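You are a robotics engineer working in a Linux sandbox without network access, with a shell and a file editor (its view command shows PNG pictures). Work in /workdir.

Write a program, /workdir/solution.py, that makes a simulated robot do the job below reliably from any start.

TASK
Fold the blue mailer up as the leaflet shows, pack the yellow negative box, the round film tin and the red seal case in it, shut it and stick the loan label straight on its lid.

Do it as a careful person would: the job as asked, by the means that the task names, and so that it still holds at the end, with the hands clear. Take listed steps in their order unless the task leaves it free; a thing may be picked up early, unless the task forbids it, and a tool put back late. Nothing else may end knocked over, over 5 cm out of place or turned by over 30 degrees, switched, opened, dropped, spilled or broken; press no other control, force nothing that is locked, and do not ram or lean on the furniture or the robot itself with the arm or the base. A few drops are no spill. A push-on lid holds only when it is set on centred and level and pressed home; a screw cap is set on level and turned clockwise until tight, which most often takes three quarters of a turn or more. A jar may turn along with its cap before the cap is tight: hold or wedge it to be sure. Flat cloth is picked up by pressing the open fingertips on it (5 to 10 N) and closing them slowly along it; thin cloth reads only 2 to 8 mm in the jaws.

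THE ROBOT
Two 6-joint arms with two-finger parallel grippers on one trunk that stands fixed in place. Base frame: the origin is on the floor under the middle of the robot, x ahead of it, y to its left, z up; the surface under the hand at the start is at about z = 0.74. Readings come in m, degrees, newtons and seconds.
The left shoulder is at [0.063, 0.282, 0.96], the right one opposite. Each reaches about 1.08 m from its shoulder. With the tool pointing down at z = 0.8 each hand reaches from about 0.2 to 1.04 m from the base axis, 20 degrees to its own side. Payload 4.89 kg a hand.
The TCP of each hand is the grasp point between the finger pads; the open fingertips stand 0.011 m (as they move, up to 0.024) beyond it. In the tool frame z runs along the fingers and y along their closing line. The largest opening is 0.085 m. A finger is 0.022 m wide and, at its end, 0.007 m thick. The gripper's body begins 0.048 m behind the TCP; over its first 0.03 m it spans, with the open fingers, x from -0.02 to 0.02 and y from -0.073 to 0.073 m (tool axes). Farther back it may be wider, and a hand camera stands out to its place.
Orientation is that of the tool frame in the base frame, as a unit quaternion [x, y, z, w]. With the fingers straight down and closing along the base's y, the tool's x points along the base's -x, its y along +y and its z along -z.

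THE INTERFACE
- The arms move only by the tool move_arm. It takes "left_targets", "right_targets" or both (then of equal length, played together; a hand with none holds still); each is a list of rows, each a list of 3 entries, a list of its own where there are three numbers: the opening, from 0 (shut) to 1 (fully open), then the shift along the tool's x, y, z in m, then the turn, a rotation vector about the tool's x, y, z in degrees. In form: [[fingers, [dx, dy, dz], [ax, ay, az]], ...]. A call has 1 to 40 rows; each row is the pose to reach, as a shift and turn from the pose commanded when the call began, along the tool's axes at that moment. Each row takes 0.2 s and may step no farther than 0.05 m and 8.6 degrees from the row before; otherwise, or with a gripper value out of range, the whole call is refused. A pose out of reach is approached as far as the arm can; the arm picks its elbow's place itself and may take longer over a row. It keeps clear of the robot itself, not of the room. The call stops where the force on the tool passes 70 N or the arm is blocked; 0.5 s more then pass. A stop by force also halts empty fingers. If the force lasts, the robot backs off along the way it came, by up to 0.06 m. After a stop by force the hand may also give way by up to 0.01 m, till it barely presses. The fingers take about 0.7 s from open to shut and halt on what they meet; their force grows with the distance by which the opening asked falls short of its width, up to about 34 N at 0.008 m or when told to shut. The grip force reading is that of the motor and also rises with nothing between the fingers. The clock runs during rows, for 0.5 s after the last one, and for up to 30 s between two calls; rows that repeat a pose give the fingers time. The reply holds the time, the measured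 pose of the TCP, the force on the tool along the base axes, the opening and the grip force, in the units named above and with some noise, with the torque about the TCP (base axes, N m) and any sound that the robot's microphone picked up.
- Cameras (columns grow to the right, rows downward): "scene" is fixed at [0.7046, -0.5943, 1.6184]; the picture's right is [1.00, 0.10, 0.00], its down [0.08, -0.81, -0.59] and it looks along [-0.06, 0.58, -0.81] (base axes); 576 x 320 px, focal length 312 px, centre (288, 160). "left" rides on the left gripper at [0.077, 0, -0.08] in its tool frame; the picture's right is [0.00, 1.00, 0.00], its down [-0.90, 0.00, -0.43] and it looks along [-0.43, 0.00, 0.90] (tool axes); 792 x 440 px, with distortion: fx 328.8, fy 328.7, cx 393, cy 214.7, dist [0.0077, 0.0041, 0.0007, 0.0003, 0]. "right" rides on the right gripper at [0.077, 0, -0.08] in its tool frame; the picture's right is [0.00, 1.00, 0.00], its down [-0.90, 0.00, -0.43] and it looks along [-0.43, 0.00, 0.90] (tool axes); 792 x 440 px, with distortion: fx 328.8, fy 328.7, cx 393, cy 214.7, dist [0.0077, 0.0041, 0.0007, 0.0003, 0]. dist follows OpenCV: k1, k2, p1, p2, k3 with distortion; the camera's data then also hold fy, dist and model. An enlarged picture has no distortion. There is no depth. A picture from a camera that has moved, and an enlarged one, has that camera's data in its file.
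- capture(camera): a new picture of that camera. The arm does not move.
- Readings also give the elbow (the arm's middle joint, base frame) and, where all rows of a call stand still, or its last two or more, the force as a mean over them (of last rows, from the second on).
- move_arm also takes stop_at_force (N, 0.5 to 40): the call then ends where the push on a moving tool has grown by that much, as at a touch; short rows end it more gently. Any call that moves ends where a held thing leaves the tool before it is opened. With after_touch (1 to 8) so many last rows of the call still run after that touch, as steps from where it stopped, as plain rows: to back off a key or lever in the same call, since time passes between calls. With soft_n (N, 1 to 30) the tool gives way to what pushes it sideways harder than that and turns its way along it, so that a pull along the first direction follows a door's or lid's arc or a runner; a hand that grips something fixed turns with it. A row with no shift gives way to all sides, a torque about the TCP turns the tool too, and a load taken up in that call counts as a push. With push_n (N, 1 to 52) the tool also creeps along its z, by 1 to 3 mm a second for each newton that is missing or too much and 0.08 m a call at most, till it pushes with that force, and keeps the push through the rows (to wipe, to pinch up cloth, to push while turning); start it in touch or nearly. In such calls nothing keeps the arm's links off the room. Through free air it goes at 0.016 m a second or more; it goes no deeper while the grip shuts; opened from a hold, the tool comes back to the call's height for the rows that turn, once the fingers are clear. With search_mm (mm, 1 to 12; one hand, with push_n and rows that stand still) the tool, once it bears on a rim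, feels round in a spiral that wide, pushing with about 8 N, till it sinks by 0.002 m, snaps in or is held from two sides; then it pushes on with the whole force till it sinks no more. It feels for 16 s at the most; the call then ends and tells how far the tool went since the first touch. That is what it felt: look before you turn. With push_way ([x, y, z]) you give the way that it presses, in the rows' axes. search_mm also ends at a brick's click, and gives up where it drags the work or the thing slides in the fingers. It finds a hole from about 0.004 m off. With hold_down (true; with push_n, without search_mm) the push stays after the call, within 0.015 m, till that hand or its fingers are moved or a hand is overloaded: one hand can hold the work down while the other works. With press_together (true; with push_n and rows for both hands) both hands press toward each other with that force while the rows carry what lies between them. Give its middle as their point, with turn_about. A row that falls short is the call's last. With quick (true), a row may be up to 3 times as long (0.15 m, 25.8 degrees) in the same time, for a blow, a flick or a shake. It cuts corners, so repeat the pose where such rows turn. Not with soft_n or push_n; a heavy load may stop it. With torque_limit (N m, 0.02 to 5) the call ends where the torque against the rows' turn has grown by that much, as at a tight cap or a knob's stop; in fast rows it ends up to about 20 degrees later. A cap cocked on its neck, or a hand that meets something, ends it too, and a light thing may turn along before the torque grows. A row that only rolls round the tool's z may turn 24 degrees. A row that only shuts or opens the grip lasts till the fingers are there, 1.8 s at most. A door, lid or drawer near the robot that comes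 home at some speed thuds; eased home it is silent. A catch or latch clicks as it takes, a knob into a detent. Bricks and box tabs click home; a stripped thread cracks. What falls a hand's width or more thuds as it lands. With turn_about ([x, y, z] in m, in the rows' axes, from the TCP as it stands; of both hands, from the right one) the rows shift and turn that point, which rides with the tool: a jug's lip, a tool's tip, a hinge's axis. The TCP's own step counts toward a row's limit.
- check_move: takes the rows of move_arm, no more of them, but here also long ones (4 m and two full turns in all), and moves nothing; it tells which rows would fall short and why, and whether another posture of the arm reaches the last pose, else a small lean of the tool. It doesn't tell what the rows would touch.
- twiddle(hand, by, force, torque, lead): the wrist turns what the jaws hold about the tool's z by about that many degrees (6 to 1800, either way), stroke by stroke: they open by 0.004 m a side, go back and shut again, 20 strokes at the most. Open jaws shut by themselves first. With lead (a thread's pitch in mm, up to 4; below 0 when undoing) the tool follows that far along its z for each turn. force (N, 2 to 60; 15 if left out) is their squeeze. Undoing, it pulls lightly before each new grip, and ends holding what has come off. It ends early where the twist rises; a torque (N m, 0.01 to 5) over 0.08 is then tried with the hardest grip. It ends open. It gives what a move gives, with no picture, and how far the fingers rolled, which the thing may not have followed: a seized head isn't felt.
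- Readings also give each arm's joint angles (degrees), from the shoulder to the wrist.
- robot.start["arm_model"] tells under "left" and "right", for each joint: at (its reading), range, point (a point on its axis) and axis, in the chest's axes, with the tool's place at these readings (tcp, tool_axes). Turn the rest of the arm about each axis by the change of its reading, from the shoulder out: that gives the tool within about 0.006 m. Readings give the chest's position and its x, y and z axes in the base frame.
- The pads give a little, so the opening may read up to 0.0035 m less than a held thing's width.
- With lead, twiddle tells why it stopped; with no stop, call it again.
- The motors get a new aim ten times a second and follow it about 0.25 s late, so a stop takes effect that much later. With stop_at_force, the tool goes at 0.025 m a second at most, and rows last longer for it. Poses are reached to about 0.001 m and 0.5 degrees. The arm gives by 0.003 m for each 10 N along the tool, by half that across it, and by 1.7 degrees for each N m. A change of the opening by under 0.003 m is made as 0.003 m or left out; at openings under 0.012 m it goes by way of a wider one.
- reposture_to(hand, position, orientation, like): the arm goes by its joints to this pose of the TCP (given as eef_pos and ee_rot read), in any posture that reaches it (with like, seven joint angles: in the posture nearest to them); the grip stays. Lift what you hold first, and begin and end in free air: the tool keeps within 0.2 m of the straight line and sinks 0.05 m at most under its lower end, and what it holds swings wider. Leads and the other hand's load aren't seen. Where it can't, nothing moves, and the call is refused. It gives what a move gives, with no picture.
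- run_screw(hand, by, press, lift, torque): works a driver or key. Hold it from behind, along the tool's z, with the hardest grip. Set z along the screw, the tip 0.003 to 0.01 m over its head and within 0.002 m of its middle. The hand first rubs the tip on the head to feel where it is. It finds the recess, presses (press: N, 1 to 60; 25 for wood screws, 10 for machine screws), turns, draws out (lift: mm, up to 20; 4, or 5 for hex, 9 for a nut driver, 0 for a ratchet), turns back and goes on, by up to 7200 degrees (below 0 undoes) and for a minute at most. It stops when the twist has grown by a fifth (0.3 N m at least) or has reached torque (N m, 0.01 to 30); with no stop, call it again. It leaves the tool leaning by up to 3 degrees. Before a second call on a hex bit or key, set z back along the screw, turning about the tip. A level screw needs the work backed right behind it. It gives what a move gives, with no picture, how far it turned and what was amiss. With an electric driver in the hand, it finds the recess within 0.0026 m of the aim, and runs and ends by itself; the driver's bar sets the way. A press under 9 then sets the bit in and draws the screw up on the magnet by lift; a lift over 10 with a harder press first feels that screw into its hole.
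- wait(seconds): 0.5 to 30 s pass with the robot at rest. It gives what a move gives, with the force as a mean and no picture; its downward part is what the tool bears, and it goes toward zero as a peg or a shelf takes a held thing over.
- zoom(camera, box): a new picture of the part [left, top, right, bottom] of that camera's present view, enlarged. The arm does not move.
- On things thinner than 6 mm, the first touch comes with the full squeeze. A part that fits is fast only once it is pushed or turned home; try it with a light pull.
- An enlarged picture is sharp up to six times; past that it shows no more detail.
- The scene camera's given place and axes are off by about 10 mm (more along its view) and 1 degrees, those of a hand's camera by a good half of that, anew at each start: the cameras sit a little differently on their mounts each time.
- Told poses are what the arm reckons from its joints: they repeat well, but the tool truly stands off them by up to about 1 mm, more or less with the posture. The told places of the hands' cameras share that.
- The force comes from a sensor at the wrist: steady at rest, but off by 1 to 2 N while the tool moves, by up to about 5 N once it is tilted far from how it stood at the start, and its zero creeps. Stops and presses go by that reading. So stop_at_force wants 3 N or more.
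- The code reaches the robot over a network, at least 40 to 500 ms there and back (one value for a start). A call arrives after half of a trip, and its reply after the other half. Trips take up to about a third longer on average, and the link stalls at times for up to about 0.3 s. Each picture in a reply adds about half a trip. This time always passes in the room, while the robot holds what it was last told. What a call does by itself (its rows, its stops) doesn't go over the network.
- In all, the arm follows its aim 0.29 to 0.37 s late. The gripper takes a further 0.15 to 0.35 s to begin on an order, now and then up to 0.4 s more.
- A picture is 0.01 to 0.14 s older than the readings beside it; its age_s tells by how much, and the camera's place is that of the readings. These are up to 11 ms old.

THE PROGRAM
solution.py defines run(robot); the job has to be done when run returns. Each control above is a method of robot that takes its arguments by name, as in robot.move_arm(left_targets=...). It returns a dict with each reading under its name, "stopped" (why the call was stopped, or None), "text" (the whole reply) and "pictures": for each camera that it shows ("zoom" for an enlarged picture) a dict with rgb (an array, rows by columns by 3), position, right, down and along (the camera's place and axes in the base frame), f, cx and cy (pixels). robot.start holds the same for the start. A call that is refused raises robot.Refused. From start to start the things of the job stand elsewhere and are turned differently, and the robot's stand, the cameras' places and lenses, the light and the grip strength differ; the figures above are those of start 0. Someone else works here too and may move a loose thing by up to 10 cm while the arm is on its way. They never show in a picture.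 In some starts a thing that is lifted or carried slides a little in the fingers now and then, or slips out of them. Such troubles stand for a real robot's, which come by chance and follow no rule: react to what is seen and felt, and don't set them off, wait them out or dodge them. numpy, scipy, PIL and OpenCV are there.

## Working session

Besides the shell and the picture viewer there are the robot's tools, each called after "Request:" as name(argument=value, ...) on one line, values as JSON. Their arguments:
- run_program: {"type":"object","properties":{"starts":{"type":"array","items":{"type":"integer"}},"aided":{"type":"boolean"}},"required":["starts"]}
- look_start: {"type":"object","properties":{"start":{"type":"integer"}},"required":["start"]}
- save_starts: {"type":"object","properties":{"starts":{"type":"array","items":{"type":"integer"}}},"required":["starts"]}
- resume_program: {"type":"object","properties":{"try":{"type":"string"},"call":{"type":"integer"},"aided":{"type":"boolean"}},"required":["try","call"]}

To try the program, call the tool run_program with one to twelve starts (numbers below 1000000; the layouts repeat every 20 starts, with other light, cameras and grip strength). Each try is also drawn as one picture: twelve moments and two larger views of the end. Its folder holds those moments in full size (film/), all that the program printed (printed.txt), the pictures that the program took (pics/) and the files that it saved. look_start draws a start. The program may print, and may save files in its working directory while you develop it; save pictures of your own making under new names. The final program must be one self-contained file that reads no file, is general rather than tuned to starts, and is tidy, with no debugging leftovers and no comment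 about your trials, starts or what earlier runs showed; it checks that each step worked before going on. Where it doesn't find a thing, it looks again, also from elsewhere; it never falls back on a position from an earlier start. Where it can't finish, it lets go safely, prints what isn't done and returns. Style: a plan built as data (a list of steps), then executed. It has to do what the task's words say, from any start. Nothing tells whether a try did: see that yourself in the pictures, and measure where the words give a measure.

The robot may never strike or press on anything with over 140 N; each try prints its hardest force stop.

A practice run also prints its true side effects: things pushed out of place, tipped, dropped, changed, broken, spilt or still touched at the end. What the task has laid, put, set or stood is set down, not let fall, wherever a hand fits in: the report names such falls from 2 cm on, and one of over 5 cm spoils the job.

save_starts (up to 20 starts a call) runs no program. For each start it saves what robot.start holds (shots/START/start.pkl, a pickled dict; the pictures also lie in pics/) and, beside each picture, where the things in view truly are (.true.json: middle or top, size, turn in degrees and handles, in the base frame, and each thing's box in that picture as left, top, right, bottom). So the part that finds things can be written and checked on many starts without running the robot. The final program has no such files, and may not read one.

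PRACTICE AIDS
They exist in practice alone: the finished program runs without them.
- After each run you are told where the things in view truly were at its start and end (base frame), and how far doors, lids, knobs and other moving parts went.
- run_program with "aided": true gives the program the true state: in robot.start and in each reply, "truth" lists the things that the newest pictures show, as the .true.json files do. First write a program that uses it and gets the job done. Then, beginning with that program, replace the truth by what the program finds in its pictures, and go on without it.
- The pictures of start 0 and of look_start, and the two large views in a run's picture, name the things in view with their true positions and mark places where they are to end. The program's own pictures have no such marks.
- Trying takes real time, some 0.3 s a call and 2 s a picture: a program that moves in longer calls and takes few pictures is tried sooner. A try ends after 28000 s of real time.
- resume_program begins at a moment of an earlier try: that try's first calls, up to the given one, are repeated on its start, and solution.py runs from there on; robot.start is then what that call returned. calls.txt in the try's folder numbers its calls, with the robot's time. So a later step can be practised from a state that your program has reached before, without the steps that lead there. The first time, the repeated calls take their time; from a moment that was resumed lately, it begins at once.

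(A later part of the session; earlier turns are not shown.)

```bash
cd /workdir; cat dev/tail.py dev/build.py dev/dry.py dev/off.py
```

```text
# ===================================================================================================== dev harness
import pickle as _pickle, time as _time, traceback as _tb, base64 as _b64, copy as _copy
_LOG, _TXT = [], open('log.txt', 'w')
def _say(*a):
    print(*a, file=_TXT, flush=True)
def _short(n):
    n = n.replace('blue mailer ', '').replace('right ', 'R').replace('left ', 'L').replace('wall top', 'top').replace(' wall', '').replace('lid wing', 'wing').replace('tuck ', '')
    return n
def _true(truth):
    T = {t['name']: t for t in truth or []}
    out = {_short(n): t['now'] for n, t in T.items() if 'now' in t and n.startswith('blue mailer')}
    if 'blue mailer' in T:
        m = T['blue mailer']; out.update(x=m['centre'][0]*1000, y=m['centre'][1]*1000, yaw=wrap(m['yaw']+90))
    return out
class _Proxy:
    def __init__(s, robot, n0):
        s._r, s.start, s.Refused, s.n, s.clock, s.truth, s.fmax = robot, robot.start, robot.Refused, n0, 0, [], 0
    def __getattr__(s, name):
        def call(**k):
            s.n += 1
            r = getattr(s._r, name)(**k)
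            s.clock = r.get('clock', s.clock)
            if name == 'capture':
                s.truth = r.get('truth')
                s.pic = r['pictures'][k['camera']]
            return r
        return call
def _state(job):
    return dict(mounts=job.mounts, mailer=job.mailer and (job.mailer.place, job.mailer.bends), depth=job.depth, finished=set(job.finished),
                aim={h: tuple(p) for h, p in job.rig.aim.items()},
                frames={k: (*v.origin[:2], v.yaw, v.origin[2]) for k, v in vars(job).items() if isinstance(v, Frame)},
                extra={k: v for k, v in vars(job).items() if isinstance(v, (dict, float, int, np.ndarray)) and k != 'mounts'})
_view, _look, _play, _carry, _track = Job.view, Job.look, Rig.play, carry_out, track
def _view2(job, hand, *a, **k):
    v = _view(job, hand, *a, **k); R = job.robot
    v.n, v.truth = R.n, R.truth
    _LOG.append(dict(kind='view', n=R.n, hand=hand, opening=job.rig.width(hand)/FULL_OPENING, mount=job.mounts[hand], a=a, k=k, truth=R.truth,
                     pic={q: w for q, w in R.pic.items() if q != 'rgb'}, jpg=cv2.imencode('.png', np.uint8(R.pic['rgb']))[1], state=_copy.deepcopy(_state(job))))
    return v
def track(views, before, expected, *a, **k):
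    t = _time.process_time()
    m, fit = _track(views, before, expected, *a, **k)
    T = {}
    for v in views: T.update(_true(v.truth))
    _LOG.append(dict(kind='track', ns=[v.n for v in views], before=(before.place, before.bends), expected=expected, true=T, got=(m.place, m.bends), fit=fit))
    keys = [*Mailer.PLACE, *m.showing()[1:]]
    _say(f'  track {[v.n for v in views]} fit {fit:.2f} {_time.process_time()-t:.1f}s', ' '.join(
        f'{q}={m[q]:.0f}' + (f'({T[q]:.0f}!)' if q in T and abs(T[q]-m[q]) > (2 if q in Mailer.PLACE else 4) else '')
        for q in keys if q in Mailer.PLACE or abs(m[q]-before[q]) > 3 or abs(T.get(q, m[q])-m[q]) > 4))
    return m, fit
def _play2(rig, paths, *a, **k):
    n0, start = rig.robot.n, dict(rig.aim)
    why = _play(rig, paths, *a, **k)
    f = {h: np.round(rig.reply[h+'_wrist_force']).astype(int).tolist() for h in paths}
    _LOG.append(dict(kind='play', n=(n0+1, rig.robot.n), paths={h: [tuple(p) for p in (v if isinstance(v, list) else [v])] for h, v in paths.items()},
                     start={h: tuple(p) for h, p in start.items()}, a=a, k=k, why=why, text=rig.reply['text'],
                     measured={h: tuple(rig.measured(h)) for h in HANDS}, step=_STEP[0], mailer=_STEP[1].mailer and (_STEP[1].mailer.place, _STEP[1].mailer.bends)))
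    heard = [l for l in rig.reply['text'].splitlines() if 'heard' in l]
    if (why and 'as much as was asked' not in why) or heard or max(np.linalg.norm(v) for v in f.values()) > 33:
        _say(f'    call {rig.robot.n}', why or '', heard, f, [round(rig.width(h), 1) for h in paths])
    return why
_STEP = [None, None]
def carry_out(job, step, later):
    k = len(PLAN)-len(later)-1
    _STEP[:] = k, job
    _LOG.append(dict(kind='step', k=k, n=job.robot.n, state=_copy.deepcopy(_state(job))))
    _say(f'[{k}] call {job.robot.n} t={job.robot.clock:.0f} {step.name}')
    if _STOP is not None and k >= _STOP:
        raise KeyboardInterrupt
    return _carry(job, step, later)
_print = print
def print(*a, **k):
    _print(*a, **k)
    if 'file' not in k: _say('  >>', f'(call {_STEP[1].robot.n})' if _STEP[1] else '', *a)
Job.view, Rig.play = _view2, _play2
_run, _init = run, Job.__init__
def run(robot):
    global PLAN
    R = _Proxy(robot, _RESUME['n'] if _RESUME else 0)
    if _RESUME:
        R.start = R.wait(seconds=.5)
        def init(job, robot):
            _init(job, robot); S = _RESUME['state']
            job.mounts, job.depth, job.finished = S['mounts'], S['depth'], S['finished']
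            job.mailer = Mailer(*S['mailer'])
            for q, v in S['frames'].items(): setattr(job, q, Frame(*v))
            for q, v in S['extra'].items(): setattr(job, q, v)
            job.rig.aim = {h: Pose(*p) for h, p in S['aim'].items()}
            _STEP[:] = _RESUME['k'], job
            job.look({})
        Job.__init__ = init
        PLAN[:_RESUME['k']] = [step._replace(done=lambda job: True) for step in PLAN[:_RESUME['k']]]
    try:
        _run(R)
    except KeyboardInterrupt:
        pass
    except Exception:
        _say(_tb.format_exc()); _print(_tb.format_exc())
    finally:
        _say(f'end call {R.n} t={R.clock:.0f} cpu={_time.process_time():.0f}')
        _pickle.dump(_LOG, open('log.pkl', 'wb'))
"""build.py [final] | [stop=K] [resume=runs/NNN_startS:K]"""
import sys, glob, pickle, base64
args = dict(a.split('=') if '=' in a else (a, '') for a in sys.argv[1:])
src = ''.join(open(f).read() for f in sorted(glob.glob('/workdir/src/[1-6]_*.py')))
if 'final' not in args:
    res = None
    if 'resume' in args:
        d, k = args['resume'].split(':')
        d = glob.glob(f'/workdir/runs/{d}*')[0]
        res = [e for e in pickle.load(open(d+'/log.pkl', 'rb')) if e['kind'] == 'step' and e['k'] == int(k)][-1]
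        print('resume', d.split('/')[-1], 'call', res['n'])
    src += '\nimport pickle as _pickle, base64 as _b64\n_RESUME = _pickle.loads(_b64.b64decode(%r))\n_STOP = %s\n' % (base64.b64encode(pickle.dumps(res)), args.get('stop'))
    src += open('/workdir/dev/tail.py').read()
    if 'extra' in args:
        src += open(args['extra']).read()
open('/workdir/solution.py', 'w').write(src)
compile(src, 'solution.py', 'exec')
"""kinematic dry run of the whole plan on given layouts: reach, joint ranges, clearances"""
import sys, glob, json, pickle, time
sys.path.insert(0,'/workdir/dev')
import model as M
from scipy.spatial import cKDTree
exec(''.join(open(f).read() for f in sorted(glob.glob('/workdir/src/[1-6]_*.py'))))
np.set_printoptions(precision=0,suppress=True,linewidth=200)
def lay(k):
    T={}
    for f in glob.glob(f'/workdir/shots/{k}/pics/*.true.json'):
        for t in json.load(open(f))['things']: T[t['name']]=t
    return T
class Mock:
    class Refused(Exception): pass
    def __init__(s,k):
        s.start=pickle.load(open(f'/workdir/shots/{k}/start.pkl','rb')); s.r=dict(s.start); s.rows=[]; s.clock=0
        s.P={h:(1000*np.array(s.r[h+'_eef_pos']),Rotation.from_quat(s.r[h+'_ee_rot']).as_matrix(),1.) for h in HANDS}
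    def move_arm(s,**k):
        T={h:k[h+'_targets'] for h in HANDS if h+'_targets' in k}; n={len(v) for v in T.values()}; assert len(n)==1 and 1<=max(n)<=40
        P0=dict(s.P); s.clock+=.7
        for i in range(max(n)):
            d=0
            for h,v in T.items():
                g,dp,dr=v[i]; p,R,_=P0[h]; new=(p+R@dp*1000,R@Rotation.from_rotvec(dr,True).as_matrix(),g); assert 0<=g<=1,g
                d=max(d,np.linalg.norm(new[0]-s.P[h][0])); assert d<=50 and np.degrees(Rotation.from_matrix(s.P[h][1].T@new[1]).magnitude())<8.6
                s.P[h]=new
            s.clock+=max(.2,d/25*('stop_at_force' in k)); s.rows.append((STEP[0],dict(s.P),JOB[0].mailer,sys._getframe(1) and where()))
        for h in HANDS: s.r[h+'_eef_pos']=s.P[h][0]/1000; s.r[h+'_ee_rot']=Rotation.from_matrix(s.P[h][1]).as_quat(); s.r[h+'_width']=max(.003,s.P[h][2]*.085+.009*(.3<s.P[h][2]<.6))
        s.r.update(stopped=None,text='click'); return dict(s.r)
    def wait(s,seconds): s.clock+=seconds; return dict(s.r)
def where():
    f=sys._getframe(2)
    while f and (f.f_code.co_name in ('move_arm','play','go','glide','feel','rise','fingers','bear','_feel','hold','release','<dictcomp>')): f=f.f_back
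    return f'{f.f_code.co_name}:{f.f_lineno}'
STEP=[0]; JOB=[None]; W={}
def _feel(rig,hand,way,step=2,force=4,**how):
    rig.go({hand:shifted(rig.aim[hand],way*(1-6/np.linalg.norm(way)) if np.linalg.norm(way)>40 else way*.45)},step=step,limit=4); return rig.aim[hand]
Rig.feel=_feel
def _look(job,expected): job.park(); job.mailer=job.mailer.changed(expected); job.robot.clock+=2
Job.look=_look; Job.view=lambda *a,**k: None; Job.confirm=lambda *a: None
def track(v,b,e,*a,**k): return b,1.
def locate(views,look,around,radius,*a,**k):
    for it in ITEMS:
        if look is it.look and radius>40 : return Frame(*W[it.name][:3],around[2])
    if look is FELT: return Frame(*W['tray'],around[2])
    return Frame(*around[:2],0,around[2])
def locate_label(views,around,radius): return Frame(*W['label'],around[2])
def find_blank(views): return Mailer(W['box'],{n:0. for n in PANELS if n!='floor'})
def calibrate(views,m): return m,{h:np.zeros(6) for h in HANDS},1.
def packed(job,item,*a): return W['in'].get(item.name)
def label_on_lid(job,views): return vec(0,0,0)
def setup(k):
    T=lay(k); c=lambda n:np.array(T[n]['centre'][:2])*1000
    W['box']=(*c('blue mailer'),T['blue mailer']['yaw']+90); W['label']=(*c('loan label'),T['loan label']['yaw']+90); W['in']={}
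    n=next(n for n in ('pine loan tray','round film tin') if n in T) if 'pine loan tray' in T or 'round film tin' in T else None
    if n: W['tray']=(*c(n),T[n]['yaw'])
    else:
        n=next(n for n in ('red seal case','yellow negative box') if n in T); y=T[n]['yaw']; W['tray']=(*(c(n)+(81 if n[0]=='r' else -81)*vec(cos(y+90),sin(y+90))),y)
    F=Frame(*W['tray'])
    for it,y in zip(ITEMS,(80,0,-81)): W[it.name]=(*F(vec(0,y,0))[:2],wrap(F.yaw,180))
def dry(k):
    setup(k); robot=Mock(k); job=JOB[0]=Job(robot); times=[]
    for i,step in enumerate(PLAN):
        STEP[0]=i; t=robot.clock
        if step.room: make_room(job,[step.room]+[o.room for o in PLAN[i+1:] if o.room][:3])
        step.do(job,0); job.look(step.expected); times.append(round(robot.clock-t))
        for it in ITEMS:
            if step.name.startswith('pack the '+it.name): W['in'][it.name]=vec(*it.spot,0)
    return robot,job,times
RANGE=np.array([M.ARM['left']['range'][j] for j in M.J],float)
if __name__=='__main__':
  for k in map(int,sys.argv[1:]):
    robot,job,times=dry(k); print(k,'time',round(robot.clock),times if len(sys.argv)<3 else '')
    q={h:None for h in HANDS}; bad={}; last={}; C={}; L={}
    def note(key,val):
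        bad[key]=min(bad.get(key,1e9),val)
    for step,P,m,w in robot.rows:
        for h in HANDS:
            if last.get(h) is P[h]: continue
            last[h]=P[h]; old=q[h]; q[h],e=M.ik(h,P[h][0]/1000,P[h][1],q[h])
            if e>1e-3: note((step,w,h[0],'reach'),-e*1000)
            if old is not None and abs(q[h]-old).max()>25: note((step,w,h[0],'jump'),-abs(q[h]-old).max())
            rg=np.array([M.ARM[h]['range'][j] for j in M.J],float); mg=np.minimum(q[h]-rg[:,0],rg[:,1]-q[h])
            if mg.min()<5: note((step,w,h[0],'joint%d'%(mg.argmin()+1)),mg.min())
            pts,pad=M.hand(P[h]); lk=M.linkpts(h,q[h])*1000; C[h]=np.vstack([np.c_[pts[::4],0*pts[::4,0]],lk]); L[h]=lk
            if job.tray and step>0:
              for nm,(fr,mid,half,ht) in zip(('tray','feeder'),job.obstacles()):
                if (nm=='tray' and w.split(':')[0] in('pick','set_down','let_go')) or (nm=='feeder' and w.startswith('peel')): continue
                l=fr.local(C[h][:,:3]); d=np.c_[abs(l[:,:2]-mid)-half,C[h][:,2]-TABLE-ht]; d=np.linalg.norm(d.clip(0),axis=1)+d.max(1).clip(None,0)-C[h][:,3]
                if d.min()<6: note((step,w,h[0],nm),d.min())
            z=(np.r_[pts[~pad,2],lk[14:,2]-lk[14:,3]]).min()-TABLE
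            if z<8: note((step,w,h[0],'table'),z)
        a,b=C['left'],C['right']; hb=b[:,3]==0
        gap=min((cKDTree(b[hb,:3]).query(a[:,:3])[0]-a[:,3]).min(),(np.linalg.norm(a[:,None,:3]-L['right'][None,:,:3],axis=-1)-a[:,None,3]-L['right'][None,:,3]).min())
        if gap<12: note((step,w,'','arms'),gap)
    print('   '+'; '.join('%d %s %s %s %.0f'%(*key,v) for key,v in bad.items()))
import sys, glob, json, pickle, time
exec(''.join(open(f).read() for f in sorted(glob.glob('/workdir/src/[1-6]_*.py'))))
np.set_printoptions(precision=1,suppress=True,linewidth=200)
def load(d): return pickle.load(open(glob.glob(f'/workdir/runs/{d}*')[0]+'/log.pkl','rb'))
M6={'left': vec(4.3, 0.6, 0.8, 0.1, 0.6, 0.1), 'right': vec( -6.5,  -0.2, -18.1,   0.6,   0.3,   0.3)}
def pv(run,name,opening=1,holding=False,mounts=M6):
    f=glob.glob(f'/workdir/runs/{run}*/pics/{name}*.png')[0]; p=json.load(open(f[:-4]+'.json')); p['rgb']=cv2.imread(f)[...,::-1]
    hand='left' if 'left' in f else 'right'
    return View(hand,p,opening,mounts[hand],holding)
def lv(e):
    p=dict(e['pic']); p['rgb']=cv2.imdecode(e['jpg'],1); v=View(e['hand'],p,e['opening'],e['mount'],*e['a'],**e['k']); v.n=e['n']; v.truth=e['truth']; return v
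def overlay(view,solids,marks=()):
    im=np.ascontiguousarray(np.uint8(view.rgb)[...,::-1])
    for prism,R,t in solids:
        px=np.int32(view.project(prism.corners[:prism.sides]@R.T+t)*8); cv2.polylines(im,[px],True,(0,255,255),1,cv2.LINE_AA,3)
    return im
def fr(f): return f and (f.origin.round(1).tolist(),round(float(f.yaw),1))
```

```bash
cd /workdir; cat dev/label.py dev/pack.py dev/lid.py; ls runs; nproc
```

```text
def tell(robot, tag, cam, F):
    T = truth(robot.capture(camera=cam))
    print(tag, [(n[-6:], F.local(1000*np.array(T[n]['centre'])).round().tolist(), (T[n]['yaw']+90-F.yaw+180) % 360-180, T[n].get('tilt'), T[n].get('foot_top_z')) for n in ('loan label', 'label feeder') if n in T and (n[1] == 'o' or T[n]['tilt'])])
    return T
def peel(robot, rig, by, d, Y, path):
    rig.go(right=looking((690, -428, 815), 230, 180, 0)); t = truth(robot.capture(camera='right'))['loan label']
    L = Frame(t['centre'][0]*1000, t['centre'][1]*1000, t['yaw']+90, 815)
    P = lambda x, z, g, by=by: tip_at((x, Y, z), lean(180, by, 270), g)
    F = []
    rig.go(right=L([P(-90, 70, .3, 0)]), settle=2); F.append(rig.force('right'))
    rig.go(right=L([P(-90, 70, .3, 35)]), settle=2); F.append(rig.force('right'))
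    rig.go(right=L([P(-90, 70, .3), P(-70, 3, .3)]), left=L(looking((-30, 0, 10), 260, 90, 62)), settle=2); F.append(rig.force('right')); F = np.array(F)
    f0 = lambda b: np.array([np.interp(b, (0, 35, by), F[:, k]) for k in range(3)])
    rig.go(right=L(P(-46+d, 2, .3)), step=8, settle=2)
    rig.go(right=L(P(-46+d, 2, 0)), settle=4); print(rig.width('right'), rig.last['right_grasp_force'], rig.force('right')-f0(by))
    for x, z, b in path:
        rig.go(right=L(P(x, z, 0, b)), step=2, settle=2); print(rig.force('right')-f0(b), end=' '); T = tell(robot, (x, z, b), 'left', L)
        if T['label feeder']['tilt'] > 3 or T['loan label']['foot_top_z'][0] > .83: break
    return L
def zoom(robot, cam, P, size):
    pic = robot.capture(camera=cam)['pictures'][cam]; d = np.array(P)/1000-pic['position']; z = d@pic['along']
    u = pic['cx']+pic['f']*(d@pic['right'])/z; v = pic['cy']+pic['f']*(d@pic['down'])/z; w = pic['f']*size/1000/z
    return robot.zoom(camera=cam, box=[max(0, int(u-w)), max(0, int(v-w*.555)), min(792, int(u+w)), min(440, int(v+w*.555))])
def peel2(robot, rig, by=55, Y=-52):
    rig.go(right=looking((690, -428, 815), 230, 180, 0)); t = truth(robot.capture(camera='right'))['loan label']
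    L = Frame(t['centre'][0]*1000, t['centre'][1]*1000, t['yaw']+90, 815)
    P = lambda x, z, g, by=by: tip_at((x, Y, z), lean(180, by, 270), g)
    A = lambda a, r: P(-15.3-r*cos(a), r*sin(a), 0, 90-a)
    rig.go(right=L([P(-90, 70, .35), P(-70, 3, .35)])); rig.go(right=L(P(-28, 3, .35)), step=8, settle=1)
    rig.go(right=L(P(-28, 3, 0)), settle=4); print(rig.width('right'), rig.last['right_grasp_force'])
    rig.go(right=L([A(40, 12.5), A(60, 12.5), A(80, 12.5), A(80, 24)]), step=3); print(rig.force('right'))
    rig.go(right=L([P(-18, 45, 0, 40), P(-25, 75, 0, 80)]), step=10); tell(robot, 'off', 'right', L)
def lay(robot, rig, B, by=80):
    P = lambda x, z, by=by, g=0, y=0: tip_at((-28+x, -72+y, 66+z), lean(180, by, 270), g)
    rig.go(right=B(P(0, 70)), step=20); rig.go(left=B(looking((0, -20, 90), 230, 90, 60))); tell(robot, 'over', 'left', B)
    for k in ((0, 45), (0, 36), (0, 28), (0, 22, 75), (0, 16, 65), (0, 10, 55)):
        rig.go(right=B(P(*k)), step=5, settle=2); print(rig.force('right'), end=''); tell(robot, k, 'left', B)
    R = lean(90, 25, 90)
    for x, y in ((15, 15), (25, -25)):
        rig.go(left=B([against((x, y, 110), R), against((x, y, 72), R)]), free=True); rig.touch('left', -14*UP, 8); print(B.local(rig.measured('left')).p-against((x, y, 66), R).p)
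        if y > 0: rig.by('left', 30*UP)
    rig.bear('left', 10); tell(robot, 'pressed', 'left', B)
    rig.go(right=B(P(0, 11, 55, .14)), settle=3); tell(robot, 'open', 'left', B)
    for k in ((-8, 12), (-16, 13), (-26, 14), (-50, 20)):
        rig.go(right=B(P(*k, 55, .14)), step=4, settle=1); print(rig.force('right'), end=''); tell(robot, k, 'left', B)
    release(rig, 'left', 60); rig.go(right=B(P(-60, 120, 30, 0, -150)), left=B(looking((0, -20, 66), 200, 90, 55))); tell(robot, 'laid', 'left', B)
    rig.go(left=B(looking((0, -20, 66), 220, 180, 0))); tell(robot, 'laid', 'left', B)
ITEMS = {'yellow negative box': (48, (3.5, -30), -64), 'round film tin': (56, (26, 30), 62), 'red seal case': (46, (-8, 2), None)}
def items(robot, tag, B, cam):
    r = robot.capture(camera=cam); T = truth(r)
    print(tag, [(n[:1], B.local(1000*np.array(T[n]['centre'])).round().tolist(), round((T[n]['yaw']-B.yaw+90) % 180-90), T[n].get('tilt')) for n in ITEMS if n in T], 'box', B.local(1000*np.array(T['blue mailer']['centre'])) if 'blue mailer' in T else '')
    return T
def looking(P, dist, camera=180, slant=0):
    R = Rz(camera-180)@DOWN@Ry(25.5-slant); along = R@vec(-.43, 0, .903)
    return Pose(np.array(P, float)-dist*along-R@vec(77, 0, -80), R, 1.)
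def park(s): return looking((20, 0, 60), 440, 180-90*s, 38)
def pack(robot, rig, B, n):
    w, (X, Y), Y2 = ITEMS[n]; h = 'left'
    rig.go(left=looking(vec(620, 330, 745), 330, 120, 10)); t = items(robot, 'tray', B, h)[n]
    F = Frame(t['centre'][0]*1000, t['centre'][1]*1000, (t['yaw']+100) % 180-100, 745); R = lean(180, 20, 180); g = (w+16)/85
    p = against((0, 0, 2.5), R, g=w/85)
    rig.go(left=F([shifted(p, 70*UP, g)])); robot.capture(camera=h)
    rig.go(left=F(p._replace(g=g)), step=15); rig.go(left=F(p._replace(g=(w-10)/85)), settle=2)
    print('grip', rig.width(h), rig.last['left_grasp_force']); robot.capture(camera=h)
    rig.by(h, 90*UP, step=15); q = against((X, Y, 5.5), R, g=w/85)._replace(g=rig.cmd[h].g)
    rig.go(left=B([shifted(q, vec(-10, 250-Y, 85)), shifted(q, 85*UP)]), step=25); items(robot, 'over', B, h); robot.capture(camera='right')
    print(rig.go(left=B(shifted(q, 6*UP)), step=10, stop_at_force=5), rig.touch(h, -12*UP), B.local(rig.measured(h)).p-q.p)
    rig.go(left=shifted(rig.cmd[h], .5*UP, (w+7)/85), settle=3); rig.by(h, 85*UP, step=15); items(robot, 'up', B, h)
    if Y2:
        s = np.sign(Y2); P = lambda y, z: against((X, y-s*(w/2+10), z), R)
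        rig.go(left=B([P(Y-6*s, 90), P(Y-6*s, 90), P(Y-6*s, 90), P(Y-6*s, 6)]), step=15)
        rig.go(left=B([P(Y2, 6), P(Y2, 6), P(Y2-5*s, 6), P(Y2-5*s, 100)]), step=8); items(robot, 'pushed', B, h)
    rig.go(left=B(tip_at((-10, 250, 130), R, 1.)))
def wing(robot, rig, B, s, floor=3):
    h, o = ('right', 'left') if s < 0 else ('left', 'right'); M = lambda a: B(mirror(a, s))
    W = dict(back=89, lid=0)
    P, _ = spot('flap', 276, 35, 1.5, flap=20, **W); R = lean(180, 19, 90)@Ry(-20)
    p = tip_at(P, R); op = lambda d: Pose(p.p-R[:, 2]*d, R, .6)
    rig.go(**{o: M([shifted(op(80), (0, 80, 0)), op(70), op(0)]), h: M(tip_at((0, -230, 200), DOWN))}, free=True)
    rig.go(**{o: M(p)}, settle=4); print('pinch', rig.width(o), rig.force(o), R[:, 2]); rig.bear(o, 20); state(robot, 'held', o)
    P = lambda w, tw: push('Rwing', 195, -97.3-42, lean(tw, 30, 180), Rwing=w, **W)
    rig.go(**{h: M([shifted(P(-25, 300), (0, -50, 0)), P(-25, 300)])}, free=True)
    for K in (((0, 300), (15, 300), (30, 300)), ((45, 295), (60, 285)), ((75, 270), (90, 250)), ((105, 230), (120, 215)), ((135, 205), (150, 195)), ((165, 190),), ((178, 190),)):
        rig.go(**{h: M([P(*k) for k in K])}, step=10); print(K[-1][0], B.R.T@rig.force(h), end=' '); state(robot, '', h); assert np.linalg.norm(rig.force(h)) < 30
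    rig.go(**{h: M([P(150, 195), P(120, 215), P(90, 250), P(65, 270), tip_at((0, -230, 200), DOWN)])}, step=20)
    rig.go(**{o: M(p)}); rig.go(**{o: M(op(0))}, settle=3); rig.go(**{o: M([op(70), shifted(op(80), (0, 120, 0), 0)])}); state(robot, 'wing', h)
def tuck(robot, rig, B, A):
    p = against((20, 107, 66), lean(90, 30, 90))
    rig.go(left=B([shifted(p, (-30, 60, 80)), shifted(p, (0, 20, 20)), shifted(p, 7*UP)]), free=True); rig.touch('left', -14*UP); print(B.local(rig.measured('left')).p-p.p); rig.bear('left', 35)
    Y = 30; f0 = A['flap']; l0 = A['lid']
    def edge(f, l): return against(spot('flap', 300, Y, 1.5, back=88, lid=l, flap=f)[0]+1.5*UP, lean(200, 0, 180))
    rig.go(right=B([shifted(edge(f0, l0), (-40, -100, 40)), shifted(edge(f0, l0), 20*UP), shifted(edge(f0, l0), 5*UP)]), free=True)
    def say(t): print(t, B.R.T@rig.force('right'), end=' '); state(robot, '', 'right'); assert np.linalg.norm(rig.force('right')) < 30
    for fs in ((f0+8, f0+16), (50, 60), (70, 80)):
        rig.go(right=B([edge(f, l0) for f in fs]), step=6); say(fs[-1])
    P = lambda l, f, c, by: push('flap', 244+c, Y, lean(200, by, 180), back=88, lid=l, flap=f)
    for k in ((l0, 92, 45, 5), (5, 102, 35, 10), (15, 110, 30, 15), (30, 114, 28, 20), (45, 116, 28, 25), (57, 118, 28, 30), (66, 118, 26, 30), (73, 118, 24, 30)):
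        rig.go(right=B(P(*k)), step=8, settle=1); say(k)
    rig.by('right', B.R@vec(-22, 0, 2), step=6); say('off')
    rig.by('right', 70*UP); say('up')
    rig.go(right=B([push('lid', 228, Y-30, DOWN, back=88, lid=l) for l in (45, 60, 70, 80, 85)]), step=10); say('85')
    for l in (89, 92, 95):
        rig.go(right=B(push('lid', 228, Y-30, DOWN, back=88, lid=l)), step=4, settle=1); print('click' in rig.last['text'], end=''); say(l)
    rig.by('right', 70*UP, step=10); say('up'); release(rig, 'left', 60); robot.wait(seconds=5); say('end')
def shut(robot, rig, B):
    p = tip_at((10, 114, 68), lean(90, 18, 90))
    rig.go(left=B([shifted(p, (-30, 60, 80)), shifted(p, (0, 20, 20)), shifted(p, 7*UP)]), free=True); rig.touch('left', -14*UP); print(B.local(rig.measured('left')).p-p.p); rig.bear('left', 25)
    Y = 0
    def say(t): print(t, B.R.T@rig.force('right'), 'click' in rig.last['text'], end=' '); state(robot, '', 'right'); assert np.linalg.norm(rig.force('right')) < 30
    def straddle(l, f, c, w=37):
        A, _ = spot('flap', 244+c, Y, back=89, lid=l, flap=f); P, n = spot('lid', 244, Y, back=89, lid=l)
        by = max(-10, l-91+math.degrees(math.asin(min(1, (P-A)@n/w)))); R = lean(180, by, 270)
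        return tip_at(A, R, w/85, (0, -w/2*np.sign(R[0, 1])))
    def pressing(l, by, w):
        R = lean(180, by, 270); return tip_at(spot('lid', 212, Y, back=89, lid=l)[0], R, w/85, (0, w/2*np.sign(R[0, 1])))
    rig.go(right=B([shifted(straddle(0, 60, 32), (0, -100, 50)), shifted(straddle(0, 60, 32), (0, 0, 20)), straddle(0, 60, 32)]), free=True)
    for k in ((0, 95, 31), (5, 108, 30), (18, 110, 30), (30, 110, 30), (45, 110, 30), (58, 112, 29), (66, 112, 28), (72, 112, 26)):
        rig.go(right=B(straddle(*k)), step=8, settle=1); say(k)
    for k in ((73, 22, 45), (75, 10, 55), (80, 0, 60), (86, -5, 60), (90, -5, 60), (92, -5, 60), (94, -5, 60)):
        rig.go(right=B(pressing(*k)), step=5, settle=1); say(k)
    rig.by('right', 70*UP, step=10); say('up'); release(rig, 'left', 60); robot.wait(seconds=10); say('end')
002_start0
003_start0
004_start6
005_start6
006_start6
007_start6
008_start6
009_start19
010_start6
011_start6
012_start6
013_start6
014_start6
015_start6
016_start6
017_start6
018_start6
019_start6
020_start6
021_start6
022_start6
023_start6
024_start6
025_start6
026_start6
027_start6
028_start6
029_start6
030_start6
031_start6
032_start6
033_start6
034_start6
035_start6
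036_start6
037_start6
038_start6
039_start6
040_start6
041_start0
041_start1
041_start2
041_start3
041_start4
041_start5
041_start6
041_start7
041_start8
041_start9
042_start19
043_start6
044_start6
045_start6
2
```

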